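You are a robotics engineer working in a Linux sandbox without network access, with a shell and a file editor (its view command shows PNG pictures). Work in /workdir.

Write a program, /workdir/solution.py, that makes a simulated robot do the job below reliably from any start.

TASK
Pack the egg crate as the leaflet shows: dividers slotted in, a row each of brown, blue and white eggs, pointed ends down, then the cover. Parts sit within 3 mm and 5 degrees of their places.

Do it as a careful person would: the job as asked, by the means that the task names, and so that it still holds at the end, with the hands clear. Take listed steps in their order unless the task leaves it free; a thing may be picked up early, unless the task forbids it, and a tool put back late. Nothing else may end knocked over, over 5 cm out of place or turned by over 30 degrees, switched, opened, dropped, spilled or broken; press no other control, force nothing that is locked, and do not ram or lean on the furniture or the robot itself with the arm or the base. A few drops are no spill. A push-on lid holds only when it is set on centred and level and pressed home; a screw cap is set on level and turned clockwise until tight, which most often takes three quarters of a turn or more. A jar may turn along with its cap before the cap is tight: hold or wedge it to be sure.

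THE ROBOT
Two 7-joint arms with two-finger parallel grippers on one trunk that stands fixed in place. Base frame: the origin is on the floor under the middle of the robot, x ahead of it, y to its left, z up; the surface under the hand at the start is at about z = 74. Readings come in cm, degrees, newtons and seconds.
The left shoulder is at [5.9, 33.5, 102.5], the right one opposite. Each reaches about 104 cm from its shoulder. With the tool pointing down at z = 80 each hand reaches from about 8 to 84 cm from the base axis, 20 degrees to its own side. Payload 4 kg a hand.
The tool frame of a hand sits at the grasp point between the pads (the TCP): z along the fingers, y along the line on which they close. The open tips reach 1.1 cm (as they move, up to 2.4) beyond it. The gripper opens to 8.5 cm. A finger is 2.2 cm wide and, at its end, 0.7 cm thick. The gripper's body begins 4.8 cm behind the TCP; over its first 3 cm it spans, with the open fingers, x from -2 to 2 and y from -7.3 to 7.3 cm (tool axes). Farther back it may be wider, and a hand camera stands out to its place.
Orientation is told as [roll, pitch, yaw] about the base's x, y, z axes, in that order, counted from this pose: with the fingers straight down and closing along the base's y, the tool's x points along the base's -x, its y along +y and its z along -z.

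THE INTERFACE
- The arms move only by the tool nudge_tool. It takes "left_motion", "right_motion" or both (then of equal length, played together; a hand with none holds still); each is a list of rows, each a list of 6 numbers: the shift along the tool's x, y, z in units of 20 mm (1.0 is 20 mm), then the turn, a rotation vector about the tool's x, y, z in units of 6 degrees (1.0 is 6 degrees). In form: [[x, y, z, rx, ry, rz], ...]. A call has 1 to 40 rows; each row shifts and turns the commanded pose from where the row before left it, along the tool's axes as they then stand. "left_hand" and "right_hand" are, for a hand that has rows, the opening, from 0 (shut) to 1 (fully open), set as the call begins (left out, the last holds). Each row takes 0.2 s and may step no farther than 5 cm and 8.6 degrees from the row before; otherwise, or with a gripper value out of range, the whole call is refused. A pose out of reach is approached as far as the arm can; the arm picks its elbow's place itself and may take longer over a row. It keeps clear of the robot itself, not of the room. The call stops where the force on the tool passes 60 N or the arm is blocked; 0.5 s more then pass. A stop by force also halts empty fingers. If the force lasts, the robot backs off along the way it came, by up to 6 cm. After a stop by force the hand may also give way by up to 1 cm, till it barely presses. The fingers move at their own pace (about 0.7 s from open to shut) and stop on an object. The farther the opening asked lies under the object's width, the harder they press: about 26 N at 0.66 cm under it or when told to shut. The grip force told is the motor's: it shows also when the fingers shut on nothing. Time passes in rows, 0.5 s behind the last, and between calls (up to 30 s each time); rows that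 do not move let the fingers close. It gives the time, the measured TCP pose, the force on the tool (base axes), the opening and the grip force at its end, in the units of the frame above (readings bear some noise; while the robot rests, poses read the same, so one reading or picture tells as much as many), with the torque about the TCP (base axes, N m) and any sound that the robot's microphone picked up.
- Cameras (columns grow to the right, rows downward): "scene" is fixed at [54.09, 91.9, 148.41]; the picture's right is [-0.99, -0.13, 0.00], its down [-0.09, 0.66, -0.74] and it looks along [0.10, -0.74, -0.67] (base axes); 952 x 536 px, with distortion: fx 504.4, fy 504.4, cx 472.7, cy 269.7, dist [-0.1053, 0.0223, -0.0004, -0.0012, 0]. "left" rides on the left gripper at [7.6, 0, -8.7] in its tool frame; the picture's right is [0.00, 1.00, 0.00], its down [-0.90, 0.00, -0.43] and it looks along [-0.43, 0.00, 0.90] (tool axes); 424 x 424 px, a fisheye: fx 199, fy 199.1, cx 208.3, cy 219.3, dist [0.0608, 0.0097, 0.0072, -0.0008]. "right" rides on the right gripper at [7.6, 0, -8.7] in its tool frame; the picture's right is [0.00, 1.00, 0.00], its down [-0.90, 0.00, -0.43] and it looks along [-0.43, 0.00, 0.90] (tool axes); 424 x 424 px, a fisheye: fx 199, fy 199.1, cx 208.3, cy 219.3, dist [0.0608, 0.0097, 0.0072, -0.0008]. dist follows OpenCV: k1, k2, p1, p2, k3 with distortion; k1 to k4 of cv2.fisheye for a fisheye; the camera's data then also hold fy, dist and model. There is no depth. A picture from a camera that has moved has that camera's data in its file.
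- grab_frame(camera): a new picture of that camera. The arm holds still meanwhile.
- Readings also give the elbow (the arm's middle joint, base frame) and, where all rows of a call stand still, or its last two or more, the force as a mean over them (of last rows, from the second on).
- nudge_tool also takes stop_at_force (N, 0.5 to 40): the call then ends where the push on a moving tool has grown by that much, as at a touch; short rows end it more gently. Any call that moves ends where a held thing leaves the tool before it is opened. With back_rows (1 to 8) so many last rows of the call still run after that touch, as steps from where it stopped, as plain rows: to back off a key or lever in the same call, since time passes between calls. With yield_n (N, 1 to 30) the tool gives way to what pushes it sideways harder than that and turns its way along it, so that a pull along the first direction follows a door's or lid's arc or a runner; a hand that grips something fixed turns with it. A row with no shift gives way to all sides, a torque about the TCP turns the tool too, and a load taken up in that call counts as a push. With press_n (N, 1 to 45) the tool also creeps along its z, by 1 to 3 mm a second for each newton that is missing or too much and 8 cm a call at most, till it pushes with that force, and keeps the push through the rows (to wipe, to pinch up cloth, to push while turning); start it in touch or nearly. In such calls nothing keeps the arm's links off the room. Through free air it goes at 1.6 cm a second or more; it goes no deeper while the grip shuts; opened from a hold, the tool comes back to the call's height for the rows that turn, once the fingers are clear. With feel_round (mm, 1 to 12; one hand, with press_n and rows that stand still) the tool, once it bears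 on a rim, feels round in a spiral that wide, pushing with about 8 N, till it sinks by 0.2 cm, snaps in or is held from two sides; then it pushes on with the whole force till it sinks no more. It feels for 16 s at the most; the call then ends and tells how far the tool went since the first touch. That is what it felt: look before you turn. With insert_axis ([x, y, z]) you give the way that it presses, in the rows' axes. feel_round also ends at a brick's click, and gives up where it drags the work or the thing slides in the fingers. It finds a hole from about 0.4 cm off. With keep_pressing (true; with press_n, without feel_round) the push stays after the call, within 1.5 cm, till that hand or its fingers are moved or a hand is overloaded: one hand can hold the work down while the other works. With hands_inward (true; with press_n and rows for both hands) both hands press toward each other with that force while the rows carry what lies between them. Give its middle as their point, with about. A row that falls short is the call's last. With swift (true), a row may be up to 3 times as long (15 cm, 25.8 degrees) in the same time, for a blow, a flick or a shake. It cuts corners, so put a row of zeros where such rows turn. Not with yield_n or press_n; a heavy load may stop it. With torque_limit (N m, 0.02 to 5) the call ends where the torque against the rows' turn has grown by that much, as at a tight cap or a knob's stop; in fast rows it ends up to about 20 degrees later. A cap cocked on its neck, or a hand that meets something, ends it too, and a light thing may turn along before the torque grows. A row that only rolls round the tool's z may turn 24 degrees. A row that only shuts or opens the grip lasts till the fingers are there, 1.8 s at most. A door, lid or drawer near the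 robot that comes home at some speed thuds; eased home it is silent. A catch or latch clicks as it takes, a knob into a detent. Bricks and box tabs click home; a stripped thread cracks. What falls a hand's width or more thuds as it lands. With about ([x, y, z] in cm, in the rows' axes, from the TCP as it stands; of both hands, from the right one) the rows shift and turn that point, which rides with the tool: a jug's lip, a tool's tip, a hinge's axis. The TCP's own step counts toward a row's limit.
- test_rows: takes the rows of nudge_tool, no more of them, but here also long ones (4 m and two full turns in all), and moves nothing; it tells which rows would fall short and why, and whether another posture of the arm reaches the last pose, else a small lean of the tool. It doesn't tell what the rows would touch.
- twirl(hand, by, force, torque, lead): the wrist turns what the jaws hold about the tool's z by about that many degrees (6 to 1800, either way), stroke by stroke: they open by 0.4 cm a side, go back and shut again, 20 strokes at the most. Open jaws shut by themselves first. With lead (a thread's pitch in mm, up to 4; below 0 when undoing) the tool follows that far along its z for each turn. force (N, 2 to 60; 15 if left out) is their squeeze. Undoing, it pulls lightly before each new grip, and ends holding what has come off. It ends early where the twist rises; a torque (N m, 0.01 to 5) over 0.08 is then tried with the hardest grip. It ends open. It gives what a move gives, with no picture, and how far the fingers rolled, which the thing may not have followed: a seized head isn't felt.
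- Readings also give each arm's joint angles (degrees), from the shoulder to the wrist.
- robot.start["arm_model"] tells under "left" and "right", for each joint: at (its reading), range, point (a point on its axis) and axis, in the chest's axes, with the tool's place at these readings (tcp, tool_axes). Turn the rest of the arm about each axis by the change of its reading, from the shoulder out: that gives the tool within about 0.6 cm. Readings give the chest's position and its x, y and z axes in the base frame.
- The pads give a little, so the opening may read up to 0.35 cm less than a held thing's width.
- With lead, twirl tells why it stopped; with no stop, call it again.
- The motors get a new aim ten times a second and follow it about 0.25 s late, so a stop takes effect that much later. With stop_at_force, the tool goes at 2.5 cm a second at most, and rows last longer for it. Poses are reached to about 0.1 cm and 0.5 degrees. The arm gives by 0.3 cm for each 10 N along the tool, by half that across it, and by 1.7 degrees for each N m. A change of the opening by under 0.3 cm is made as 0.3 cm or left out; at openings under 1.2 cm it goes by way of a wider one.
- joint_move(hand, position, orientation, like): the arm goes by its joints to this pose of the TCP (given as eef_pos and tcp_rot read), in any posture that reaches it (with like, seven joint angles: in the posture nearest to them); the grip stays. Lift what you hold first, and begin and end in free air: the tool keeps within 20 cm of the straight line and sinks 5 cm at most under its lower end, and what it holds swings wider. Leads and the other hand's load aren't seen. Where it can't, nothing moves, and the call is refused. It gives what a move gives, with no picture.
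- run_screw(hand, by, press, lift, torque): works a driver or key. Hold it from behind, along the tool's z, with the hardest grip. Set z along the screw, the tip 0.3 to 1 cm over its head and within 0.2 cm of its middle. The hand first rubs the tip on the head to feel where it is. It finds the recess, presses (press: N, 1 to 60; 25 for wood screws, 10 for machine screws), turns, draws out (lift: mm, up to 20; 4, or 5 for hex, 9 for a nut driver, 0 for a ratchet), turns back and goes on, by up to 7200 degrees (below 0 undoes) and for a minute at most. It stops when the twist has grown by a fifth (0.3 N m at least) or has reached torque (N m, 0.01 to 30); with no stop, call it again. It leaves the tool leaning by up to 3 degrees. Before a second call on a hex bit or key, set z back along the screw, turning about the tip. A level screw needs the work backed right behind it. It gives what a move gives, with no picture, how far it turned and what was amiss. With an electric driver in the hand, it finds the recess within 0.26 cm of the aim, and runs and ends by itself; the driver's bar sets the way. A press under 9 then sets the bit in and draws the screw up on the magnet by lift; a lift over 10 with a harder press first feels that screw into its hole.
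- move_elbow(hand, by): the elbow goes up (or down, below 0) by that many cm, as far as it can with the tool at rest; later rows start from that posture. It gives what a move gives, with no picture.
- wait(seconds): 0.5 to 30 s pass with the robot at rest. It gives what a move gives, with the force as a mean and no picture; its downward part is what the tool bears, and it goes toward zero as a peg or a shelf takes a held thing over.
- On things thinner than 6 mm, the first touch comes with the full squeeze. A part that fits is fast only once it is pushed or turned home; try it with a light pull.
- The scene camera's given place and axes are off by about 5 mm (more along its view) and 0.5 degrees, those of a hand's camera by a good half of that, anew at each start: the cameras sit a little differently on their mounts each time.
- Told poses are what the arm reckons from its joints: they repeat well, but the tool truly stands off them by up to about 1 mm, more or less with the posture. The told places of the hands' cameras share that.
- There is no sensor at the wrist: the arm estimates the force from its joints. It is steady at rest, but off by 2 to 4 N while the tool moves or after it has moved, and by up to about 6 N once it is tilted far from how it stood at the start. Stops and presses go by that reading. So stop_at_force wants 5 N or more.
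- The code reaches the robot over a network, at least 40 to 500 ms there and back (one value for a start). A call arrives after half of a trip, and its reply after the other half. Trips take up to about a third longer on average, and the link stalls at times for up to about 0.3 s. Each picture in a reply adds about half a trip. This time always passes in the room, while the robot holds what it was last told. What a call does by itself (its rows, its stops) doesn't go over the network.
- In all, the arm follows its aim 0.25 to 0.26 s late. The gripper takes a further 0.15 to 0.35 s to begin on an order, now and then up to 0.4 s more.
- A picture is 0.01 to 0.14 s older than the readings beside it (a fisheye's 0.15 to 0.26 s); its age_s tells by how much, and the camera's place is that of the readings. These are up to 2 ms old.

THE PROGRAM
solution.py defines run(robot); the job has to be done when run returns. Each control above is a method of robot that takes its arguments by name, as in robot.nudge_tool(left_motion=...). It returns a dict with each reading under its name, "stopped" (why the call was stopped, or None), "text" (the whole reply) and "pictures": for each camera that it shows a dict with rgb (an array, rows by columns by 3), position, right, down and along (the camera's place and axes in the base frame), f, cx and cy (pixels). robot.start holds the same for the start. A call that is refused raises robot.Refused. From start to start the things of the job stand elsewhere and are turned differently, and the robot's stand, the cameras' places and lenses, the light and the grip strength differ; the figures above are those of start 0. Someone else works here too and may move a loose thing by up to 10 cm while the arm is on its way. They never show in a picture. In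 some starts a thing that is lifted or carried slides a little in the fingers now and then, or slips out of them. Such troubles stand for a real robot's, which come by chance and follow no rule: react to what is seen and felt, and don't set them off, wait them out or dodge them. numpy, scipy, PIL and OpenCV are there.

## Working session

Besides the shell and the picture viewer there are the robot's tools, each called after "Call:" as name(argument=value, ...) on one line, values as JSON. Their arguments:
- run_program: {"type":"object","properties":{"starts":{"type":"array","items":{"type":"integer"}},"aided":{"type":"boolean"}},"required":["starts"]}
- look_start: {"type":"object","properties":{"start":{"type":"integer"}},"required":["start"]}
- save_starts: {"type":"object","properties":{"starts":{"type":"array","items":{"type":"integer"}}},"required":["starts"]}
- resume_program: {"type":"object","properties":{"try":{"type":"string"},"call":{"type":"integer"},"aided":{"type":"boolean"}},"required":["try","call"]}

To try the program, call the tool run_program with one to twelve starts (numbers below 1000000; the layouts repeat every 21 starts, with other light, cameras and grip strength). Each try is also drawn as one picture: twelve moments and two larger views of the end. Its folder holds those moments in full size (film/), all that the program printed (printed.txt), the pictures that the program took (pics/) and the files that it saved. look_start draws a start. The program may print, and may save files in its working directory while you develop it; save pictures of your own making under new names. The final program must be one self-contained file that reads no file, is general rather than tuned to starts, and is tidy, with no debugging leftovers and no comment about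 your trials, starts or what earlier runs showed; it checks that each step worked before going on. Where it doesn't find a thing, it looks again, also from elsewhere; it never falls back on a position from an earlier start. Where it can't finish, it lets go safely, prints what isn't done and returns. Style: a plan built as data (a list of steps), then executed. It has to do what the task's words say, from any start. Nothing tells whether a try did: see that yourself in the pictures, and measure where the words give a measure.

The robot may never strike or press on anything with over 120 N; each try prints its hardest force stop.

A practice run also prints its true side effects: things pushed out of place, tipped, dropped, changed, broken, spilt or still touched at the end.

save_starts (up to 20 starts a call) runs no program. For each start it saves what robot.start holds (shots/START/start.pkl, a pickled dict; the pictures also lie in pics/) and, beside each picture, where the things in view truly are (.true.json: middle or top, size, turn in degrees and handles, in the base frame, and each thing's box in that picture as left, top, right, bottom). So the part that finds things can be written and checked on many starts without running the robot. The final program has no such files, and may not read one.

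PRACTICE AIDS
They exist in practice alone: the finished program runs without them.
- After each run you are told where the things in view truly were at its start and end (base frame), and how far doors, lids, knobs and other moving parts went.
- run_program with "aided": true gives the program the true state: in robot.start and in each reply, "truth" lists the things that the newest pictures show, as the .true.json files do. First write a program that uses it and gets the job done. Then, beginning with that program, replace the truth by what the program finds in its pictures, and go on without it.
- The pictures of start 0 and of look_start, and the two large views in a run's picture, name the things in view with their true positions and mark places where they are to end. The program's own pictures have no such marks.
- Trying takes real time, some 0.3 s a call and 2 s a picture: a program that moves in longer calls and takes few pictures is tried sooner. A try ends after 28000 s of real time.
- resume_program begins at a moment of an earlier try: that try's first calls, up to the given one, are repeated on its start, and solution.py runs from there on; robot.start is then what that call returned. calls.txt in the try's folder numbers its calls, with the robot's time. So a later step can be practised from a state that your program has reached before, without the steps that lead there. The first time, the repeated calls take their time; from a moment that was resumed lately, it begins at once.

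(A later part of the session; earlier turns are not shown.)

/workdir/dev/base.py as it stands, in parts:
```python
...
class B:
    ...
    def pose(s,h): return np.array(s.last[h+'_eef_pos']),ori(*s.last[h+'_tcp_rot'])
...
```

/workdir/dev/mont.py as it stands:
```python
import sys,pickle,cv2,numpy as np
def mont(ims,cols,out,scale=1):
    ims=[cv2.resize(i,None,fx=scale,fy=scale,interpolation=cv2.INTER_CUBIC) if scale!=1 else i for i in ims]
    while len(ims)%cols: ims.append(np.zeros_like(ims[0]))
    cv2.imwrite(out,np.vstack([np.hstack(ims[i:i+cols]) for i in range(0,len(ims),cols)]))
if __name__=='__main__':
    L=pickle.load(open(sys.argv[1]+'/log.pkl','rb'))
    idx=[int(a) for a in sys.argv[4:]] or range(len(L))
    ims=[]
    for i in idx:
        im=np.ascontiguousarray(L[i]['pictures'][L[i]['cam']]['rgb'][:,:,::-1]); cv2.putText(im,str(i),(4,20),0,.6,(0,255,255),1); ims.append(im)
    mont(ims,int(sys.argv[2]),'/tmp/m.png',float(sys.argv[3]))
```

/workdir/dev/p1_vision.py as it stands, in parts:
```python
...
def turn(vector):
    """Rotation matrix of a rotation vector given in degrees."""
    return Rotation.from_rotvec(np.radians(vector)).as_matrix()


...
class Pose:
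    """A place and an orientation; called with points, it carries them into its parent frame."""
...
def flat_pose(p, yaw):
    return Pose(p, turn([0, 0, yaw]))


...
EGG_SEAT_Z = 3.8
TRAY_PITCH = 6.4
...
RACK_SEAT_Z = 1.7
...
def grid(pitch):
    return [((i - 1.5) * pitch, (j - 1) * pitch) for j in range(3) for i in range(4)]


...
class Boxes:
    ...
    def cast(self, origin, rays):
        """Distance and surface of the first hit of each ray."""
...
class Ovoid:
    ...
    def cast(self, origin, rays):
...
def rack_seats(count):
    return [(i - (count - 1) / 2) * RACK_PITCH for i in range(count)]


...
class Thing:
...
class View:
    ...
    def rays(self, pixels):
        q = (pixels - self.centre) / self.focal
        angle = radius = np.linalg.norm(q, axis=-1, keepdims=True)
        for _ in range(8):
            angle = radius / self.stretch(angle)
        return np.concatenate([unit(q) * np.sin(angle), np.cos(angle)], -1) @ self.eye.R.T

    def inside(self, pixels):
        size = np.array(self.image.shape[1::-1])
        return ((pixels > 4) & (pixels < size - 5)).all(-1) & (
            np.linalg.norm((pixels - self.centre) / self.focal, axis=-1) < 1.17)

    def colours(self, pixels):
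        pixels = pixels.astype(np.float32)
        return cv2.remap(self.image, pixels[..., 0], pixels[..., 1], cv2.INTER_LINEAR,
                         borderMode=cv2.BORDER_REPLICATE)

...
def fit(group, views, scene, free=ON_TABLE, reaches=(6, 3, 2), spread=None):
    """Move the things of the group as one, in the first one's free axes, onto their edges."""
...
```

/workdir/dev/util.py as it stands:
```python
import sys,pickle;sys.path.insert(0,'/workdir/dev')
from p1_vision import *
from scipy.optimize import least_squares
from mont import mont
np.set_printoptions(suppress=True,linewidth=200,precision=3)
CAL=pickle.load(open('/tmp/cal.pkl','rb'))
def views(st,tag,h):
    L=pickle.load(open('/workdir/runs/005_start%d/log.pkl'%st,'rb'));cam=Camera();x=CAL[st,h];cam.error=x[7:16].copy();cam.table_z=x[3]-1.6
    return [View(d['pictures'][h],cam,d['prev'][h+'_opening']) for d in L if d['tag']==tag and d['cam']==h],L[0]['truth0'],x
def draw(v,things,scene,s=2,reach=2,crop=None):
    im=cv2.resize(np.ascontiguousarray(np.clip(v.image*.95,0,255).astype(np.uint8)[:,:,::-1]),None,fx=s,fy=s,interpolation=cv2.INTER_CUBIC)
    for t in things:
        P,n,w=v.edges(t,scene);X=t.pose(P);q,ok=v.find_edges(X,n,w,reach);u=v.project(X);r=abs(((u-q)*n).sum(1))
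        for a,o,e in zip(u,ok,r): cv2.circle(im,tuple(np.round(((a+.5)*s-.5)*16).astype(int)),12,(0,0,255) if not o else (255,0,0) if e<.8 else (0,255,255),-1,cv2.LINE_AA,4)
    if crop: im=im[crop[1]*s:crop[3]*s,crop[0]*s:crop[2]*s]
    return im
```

View /tmp/m.png

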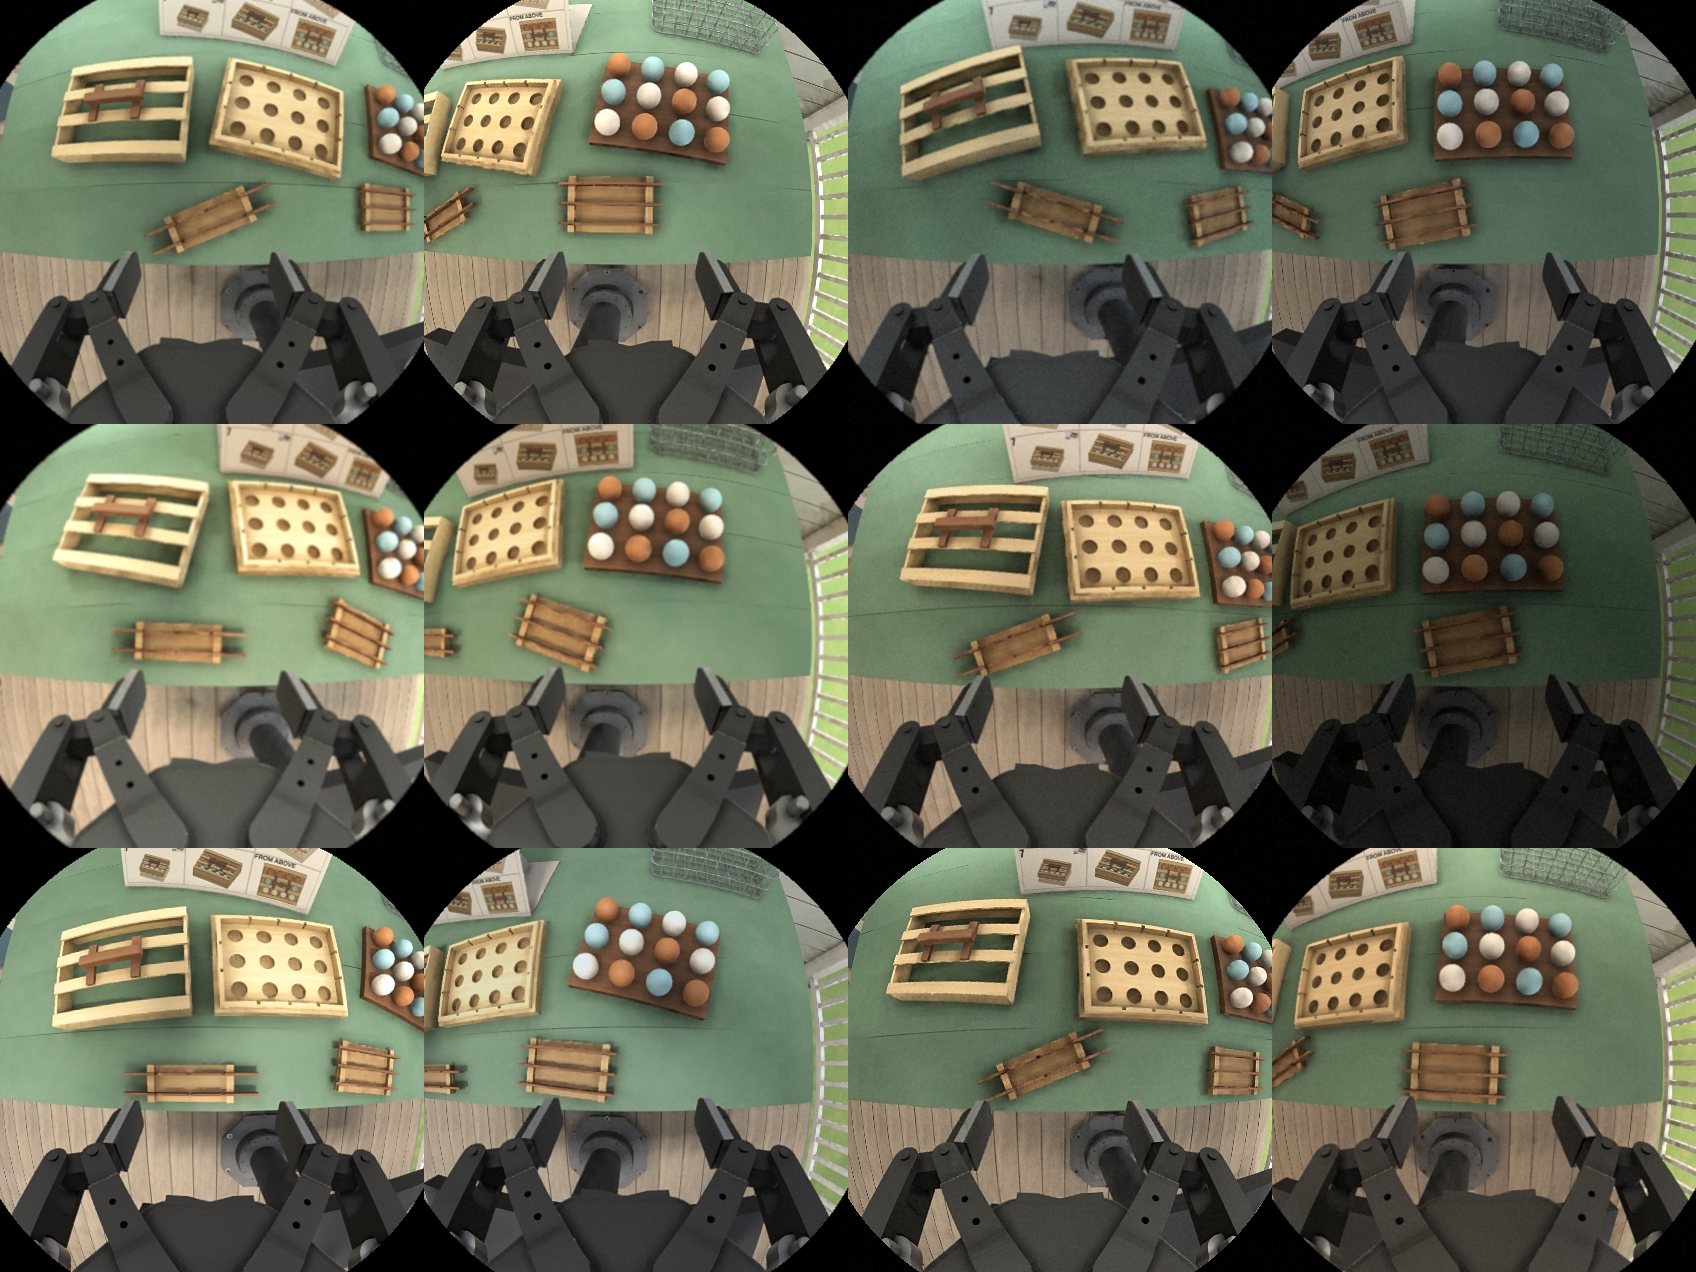

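View /workdir/start0/pics/000_scene.png

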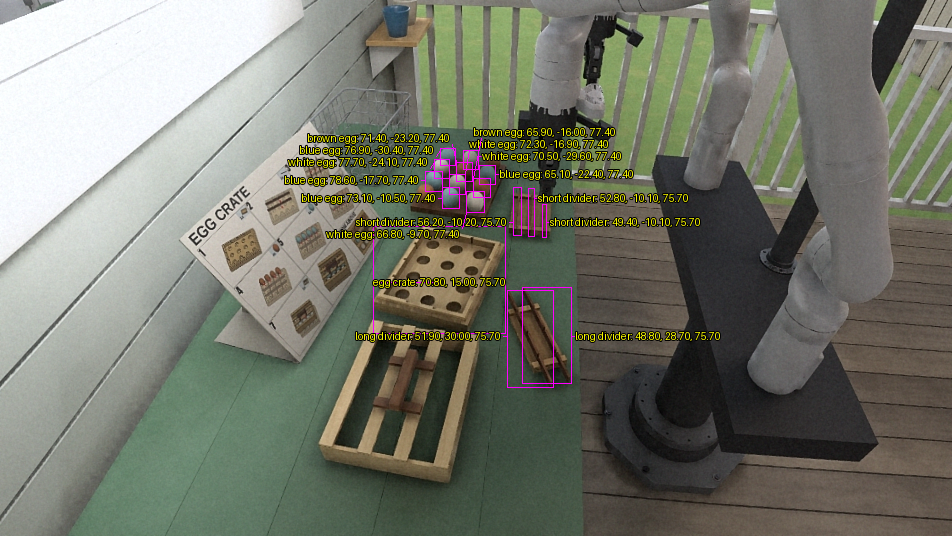

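```bash
cd /workdir && python3 - <<'E'
import json,glob,numpy as np,pickle
# reach needed for far long divider
for s in range(21):
    fs=glob.glob('shots/%d/pics/*scene*.true.json'%s)
    t=json.load(open(fs[0]))
    t=t if isinstance(t,list) else t.get('things',t)
    c=[e for e in t if e['name']=='egg crate']
    if not c: print(s,'none');continue
    c=c[0];y=np.radians(c['yaw']);ex=np.array([np.cos(y),np.sin(y)]);ey=np.array([-ex[1],ex[0]])
    p=np.array(c['centre'][:2])+2.8*ey
    out=[]
    for tilt in (0,15,25,35):
        w=np.r_[p-31*np.sin(np.radians(tilt))*ex,78.5+31*np.cos(np.radians(tilt))]
        out.append(np.linalg.norm(w-[5.9,33.5,102.5]))
    for tilt in (25,35,45):
        w=np.r_[p+31*np.sin(np.radians(tilt))*ex,78.5+31*np.cos(np.radians(tilt))]
        out.append(np.linalg.norm(w-[5.9,-33.5,102.5]))
    print(s,c['centre'],c['yaw'],np.round(out,1))
S=pickle.load(open('shots/0/start.pkl','rb'))
print(S['arm_model']['left'])
E
```

```text
0 [70.8, 15.0, 75.7] -101.0 [70.6 70.3 70.5 71.1 74.1 71.1 68.8]
1 [72.5, 17.6, 75.7] -93.0 [71.6 70.5 70.3 70.4 78.6 76.1 74.2]
2 [68.5, 13.3, 75.7] -90.0 [68.8 66.8 65.9 65.5 73.7 71.6 70. ]
3 [72.8, 13.6, 75.7] -82.0 [72.7 69.8 68.3 67.2 79.5 78.1 77.2]
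4 [72.1, 15.8, 75.7] -83.0 [71.5 68.9 67.6 66.8 79.6 78.  76.9]
5 [70.5, 15.6, 75.7] -82.0 [70.  67.2 65.8 64.9 78.3 76.8 75.7]
6 [69.4, 17.1, 75.7] -95.0 [68.7 67.8 67.7 67.9 75.2 72.5 70.4]
7 [71.7, 14.3, 75.7] -98.0 [71.7 70.9 70.8 71.1 75.2 72.5 70.4]
8 [70.9, 12.6, 75.7] -83.0 [71.2 68.2 66.7 65.7 77.1 75.7 74.7]
9 [68.3, 14.3, 75.7] -89.0 [68.3 66.3 65.4 64.9 74.2 72.1 70.6]
10 [73.4, 17.1, 75.7] -86.0 [72.5 70.5 69.6 69.1 80.7 78.8 77.5]
11 [73.0, 12.7, 75.7] -86.0 [73.2 70.7 69.5 68.7 78.4 76.7 75.5]
12 [69.7, 14.6, 75.7] -86.0 [69.5 67.2 66.  65.4 76.3 74.4 73.1]
13 [68.8, 16.4, 75.7] -81.0 [68.1 65.3 63.9 62.9 77.5 75.9 74.8]
14 [68.4, 15.6, 75.7] -86.0 [68.  65.7 64.7 64.1 75.6 73.7 72.3]
15 [71.8, 10.8, 75.7] -86.0 [72.6 69.9 68.6 67.6 76.5 74.9 73.8]
16 [69.5, 16.5, 75.7] -88.0 [68.9 67.  66.2 65.8 76.5 74.4 72.9]
17 [73.9, 15.0, 75.7] -87.0 [73.5 71.4 70.4 69.9 79.9 78.1 76.8]
18 [73.9, 14.5, 75.7] -89.0 [73.6 71.7 70.9 70.5 79.3 77.3 75.9]
19 [69.9, 12.8, 75.7] -95.0 [70.3 69.  68.5 68.4 73.6 71.1 69.3]
20 [72.3, 15.7, 75.7] -101.0 [71.9 71.7 72.  72.6 75.8 72.8 70.4]
{'at': [-5.46, 29.06, -38.75, 79.23, 18.12, 77.97, 146.54], 'range': [[-175.0, 175.0], [-126.0, 126.0], [-175.0, 175.0], [2.0, 145.0], [-175.0, 175.0], [-117.0, 117.0], [-175.0, 175.0]], 'point': [[6.0, 33.0, -12.84], [5.95, 33.53, 0.0], [16.06, 35.14, 18.39], [25.93, 35.59, 36.97], [42.63, 23.81, 32.82], [51.26, 18.08, 30.6], [51.24, 18.07, 13.86]], 'axis': [[0.0, 0.0, -1.0], [-0.0952, 0.9955, 0.0], [0.4835, 0.0462, 0.8741], [0.4704, 0.8284, -0.304], [0.8155, -0.5397, -0.2088], [0.5519, 0.8339, 0.0001], [-0.0002, 0.0003, -1.0]], 'slides': [False, False, False, False, False, False, False], 'tcp': [51.24, 18.07, -0.35], 'tool_axes': [[-1.0, 0.0007, 0.0002], [0.0007, 1.0, 0.0003], [-0.0002, 0.0003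, -1.0]]}
```

```bash
cd /workdir && cat > dev/pal.py <<'E'
import sys;sys.path.insert(0,'dev')
from util import *
import collections
acc=collections.defaultdict(list)
def sample(v,scene):
    g=np.stack(np.meshgrid(np.arange(10,414,3.),np.arange(10,300,3.)),-1).reshape(-1,2)
    g=g[v.inside(g)]
    labs=[cast(scene+v.hand,v.eye.p,v.rays(g+o))[1] for o in([0,0],[1.5,0],[-1.5,0],[0,1.5],[0,-1.5])]
    ok=np.all([l==labs[0] for l in labs],0)
    col=v.colours(g[None])[0]
    for l in set(labs[0]):
        m=ok&(labs[0]==l)
        if m.sum()>5: yield l,np.median(col[m],0)
names='TABLE PALE PALE_SIDE DARK DARK_SIDE RACK RACK_SIDE TRAY TRAY_SIDE BOARD BOARD_SIDE HAND HAND_SIDE HOLE BROWN BLUE WHITE'.split()
cols='white brown blue brown blue white brown white brown blue white blue'.split()
for st in (0,3,11,14,23):
  for tag,h in(('long','left'),('short','right'),('eggs','right'),('crate','left'),('crate','right'),('cover','left')):
    V,tr,x=views(st,tag,h);z=V[0].camera.table_z
    if tag in('long','short'):
        e=[t for t in tr if t['name'].startswith(tag)];c=np.mean([t['centre'] for t in e],0)
        r=Thing(tag+' rack',flat_pose([c[0],c[1],z],e[0]['yaw']))
        G=[r]+[Thing(tag,r.pose@Pose([0,y,RACK_SEAT_Z])) for y in rack_seats(len(e))]
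    elif tag=='eggs':
        e=[t for t in tr if 'egg' in t['name'] and 'crate' not in t['name']];P=np.array([t['centre'] for t in e]);R=turn([0,0,e[0]['yaw']]);q=P@R;c=R@((q.max(0)+q.min(0))/2)
        r=Thing('tray',flat_pose([c[0],c[1],z],e[0]['yaw']))
        G=[r]+[Thing(k,r.pose@Pose([a,b,EGG_SEAT_Z])) for k,(a,b) in zip(cols,grid(TRAY_PITCH))]
    elif tag=='crate': G=[Thing('crate',flat_pose([x[0],x[1],z],x[2]))]
    else:
        best=None
        for cx in(70,72,74):
          for cy in(46,48,50):
            for yw in(-96,-90,-84):
                G=[Thing('cover',flat_pose([cx,cy,z],yw))];f=fit(G,V[:1],[],reaches=(10,6,3,2))
                if best is None or f.share>best[0]: best=(f.share,G)
        G=best[1]
    f=fit(G,V,[],reaches=(8,6,3,2))
    print(st,tag,h,G[0].pose.p,round(G[0].pose.yaw,1),round(f.share,2))
    for v in V:
        for l,c in sample(v,G): acc[tag,names[l]].append(c)
for k,c in sorted(acc.items()):
    c=np.array(c);print(k,len(c),np.median(c,0).round(),'lo',np.percentile(c[:,1],10).round(),'hi',np.percentile(c[:,1],90).round(),'r/g',np.percentile(c[:,0]/c[:,1],[5,50,95]).round(2),'b/g',np.percentile(c[:,2]/c[:,1],[5,50,95]).round(2))
E
time python3 dev/pal.py
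```

```text
0 long left [50.355 29.221 73.935] -67.1 0.82
0 short right [ 52.92  -10.141  73.927] -90.8 0.8
0 eggs right [ 71.909 -20.111  73.927] -97.9 0.96
0 crate left [70.778 14.893 73.935] -101.5 0.78
0 crate right [70.85  14.925 73.927] -101.5 0.83
0 cover left [71.554 46.102 73.935] -93.5 0.7
3 long left [51.296 30.039 74.046] -106.7 0.74
3 short right [50.959 -4.287 73.92 ] -78.9 0.76
3 eggs right [ 70.817 -18.536  73.92 ] -87.5 0.98
3 crate left [72.82  13.616 74.046] -81.9 0.78
3 crate right [72.881 13.558 73.92 ] -82.1 0.8
3 cover left [70.535 46.987 74.046] -77.8 0.75
11 long left [49.811 35.277 74.008] -92.7 0.73
11 short right [51.586 -1.011 73.971] -109.2 0.74
11 eggs right [ 71.522 -19.074  73.971] -95.5 0.93
11 crate left [73.014 12.74  74.008] -86.6 0.68
11 crate right [73.058 12.622 73.971] -86.3 0.72
11 cover left [72.256 45.077 74.008] -104.3 0.46
14 long left [49.685 37.389 74.062] -70.5 0.82
14 short right [ 50.063 -12.061  73.895] -79.8 0.81
14 eggs right [ 68.667 -16.031  73.895] -88.2 0.96
14 crate left [68.363 15.61  74.062] -85.8 0.74
14 crate right [68.455 15.595 73.895] -85.7 0.77
14 cover left [70.491 45.732 74.062] -98.2 0.68
23 long left [50.362 32.373 74.016] -67.2 0.77
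23 short right [48.919 -9.13  73.994] -93.2 0.73
23 eggs right [ 70.755 -18.936  73.994] -92.4 0.95
23 crate left [68.658 13.171 74.016] -89.5 0.84
23 crate right [68.572 13.353 73.994] -89.6 0.8
23 cover left [73.069 49.477 74.016] -97.1 0.76
('cover', 'DARK') 20 [124. 107.  76.] lo 95.0 hi 119.0 r/g [1.13 1.18 1.2 ] b/g [0.7  0.71 0.72]
('cover', 'DARK_SIDE') 5 [97. 80. 57.] lo 72.0 hi 89.0 r/g [1.12 1.18 1.24] b/g [0.64 0.67 0.7 ]
('cover', 'HAND_SIDE') 20 [102. 133. 107.] lo 123.0 hi 147.0 r/g [0.72 0.75 0.9 ] b/g [0.77 0.8  0.85]
('cover', 'PALE') 20 [220. 216. 158.] lo 196.0 hi 237.0 r/g [0.98 1.01 1.08] b/g [0.72 0.73 0.78]
('cover', 'PALE_SIDE') 20 [86. 83. 53.] lo 77.0 hi 94.0 r/g [1.02 1.03 1.06] b/g [0.62 0.64 0.67]
('cover', 'TABLE') 20 [100. 136. 104.] lo 129.0 hi 145.0 r/g [0.73 0.75 0.77] b/g [0.74 0.76 0.77]
('crate', 'HAND_SIDE') 65 [ 91. 107.  82.] lo 81.0 hi 128.0 r/g [0.73 0.84 1.01] b/g [0.69 0.76 0.84]
('crate', 'PALE') 65 [191. 188. 134.] lo 169.0 hi 206.0 r/g [0.96 1.01 1.07] b/g [0.69 0.7  0.73]
('crate', 'PALE_SIDE') 65 [117. 107.  67.] lo 95.0 hi 119.0 r/g [1.05 1.09 1.13] b/g [0.59 0.63 0.65]
('crate', 'TABLE') 65 [107. 139. 106.] lo 130.0 hi 156.0 r/g [0.73 0.77 0.83] b/g [0.75 0.76 0.78]
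('eggs', 'BLUE') 20 [133. 185. 178.] lo 172.0 hi 203.0 r/g [0.7  0.72 0.73] b/g [0.94 0.96 1.  ]
('eggs', 'BROWN') 20 [157. 120.  74.] lo 107.0 hi 128.0 r/g [1.26 1.32 1.4 ] b/g [0.58 0.63 0.64]
('eggs', 'HAND_SIDE') 20 [ 88. 104.  77.] lo 85.0 hi 132.0 r/g [0.72 0.8  0.98] b/g [0.69 0.73 0.79]
('eggs', 'TABLE') 20 [107. 143. 110.] lo 136.0 hi 154.0 r/g [0.72 0.76 0.8 ] b/g [0.76 0.77 0.8 ]
('eggs', 'TRAY') 20 [73. 64. 46.] lo 56.0 hi 71.0 r/g [1.12 1.18 1.23] b/g [0.68 0.73 0.75]
('eggs', 'WHITE') 20 [205. 204. 180.] lo 188.0 hi 230.0 r/g [0.89 0.93 1.06] b/g [0.86 0.88 0.9 ]
('long', 'BOARD') 15 [130. 117.  77.] lo 110.0 hi 125.0 r/g [1.06 1.11 1.13] b/g [0.64 0.66 0.67]
('long', 'DARK') 15 [129. 105.  73.] lo 102.0 hi 109.0 r/g [1.19 1.23 1.25] b/g [0.69 0.7  0.71]
('long', 'DARK_SIDE') 10 [66. 54. 37.] lo 49.0 hi 57.0 r/g [1.18 1.23 1.34] b/g [0.63 0.68 0.71]
('long', 'HAND_SIDE') 15 [116. 136. 110.] lo 88.0 hi 163.0 r/g [0.74 0.78 0.99] b/g [0.76 0.79 0.81]
('long', 'RACK') 15 [174. 165. 111.] lo 158.0 hi 173.0 r/g [1.03 1.08 1.1 ] b/g [0.66 0.67 0.68]
('long', 'RACK_SIDE') 5 [84. 71. 38.] lo 62.0 hi 80.0 r/g [1.08 1.17 1.21] b/g [0.53 0.55 0.63]
('long', 'TABLE') 15 [106. 142. 108.] lo 138.0 hi 145.0 r/g [0.73 0.75 0.78] b/g [0.74 0.76 0.78]
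('short', 'BOARD') 15 [122. 110.  74.] lo 103.0 hi 116.0 r/g [1.07 1.11 1.19] b/g [0.64 0.67 0.68]
('short', 'DARK') 15 [128. 102.  71.] lo 94.0 hi 108.0 r/g [1.21 1.24 1.34] b/g [0.68 0.7  0.72]
('short', 'DARK_SIDE') 14 [60. 46. 30.] lo 36.0 hi 54.0 r/g [1.19 1.27 1.51] b/g [0.52 0.66 0.71]
('short', 'HAND_SIDE') 15 [ 92. 100.  80.] lo 67.0 hi 150.0 r/g [0.76 0.94 1.15] b/g [0.75 0.8  0.87]
('short', 'RACK') 15 [175. 161. 107.] lo 153.0 hi 164.0 r/g [1.06 1.08 1.13] b/g [0.66 0.67 0.68]
('short', 'RACK_SIDE') 7 [79. 65. 34.] lo 61.0 hi 68.0 r/g [1.16 1.19 1.3 ] b/g [0.48 0.56 0.59]
('short', 'TABLE') 15 [103. 138. 106.] lo 134.0 hi 141.0 r/g [0.73 0.75 0.78] b/g [0.75 0.77 0.77]
real	0m47.050s
user	0m46.022s
sys	0m0.356s
```

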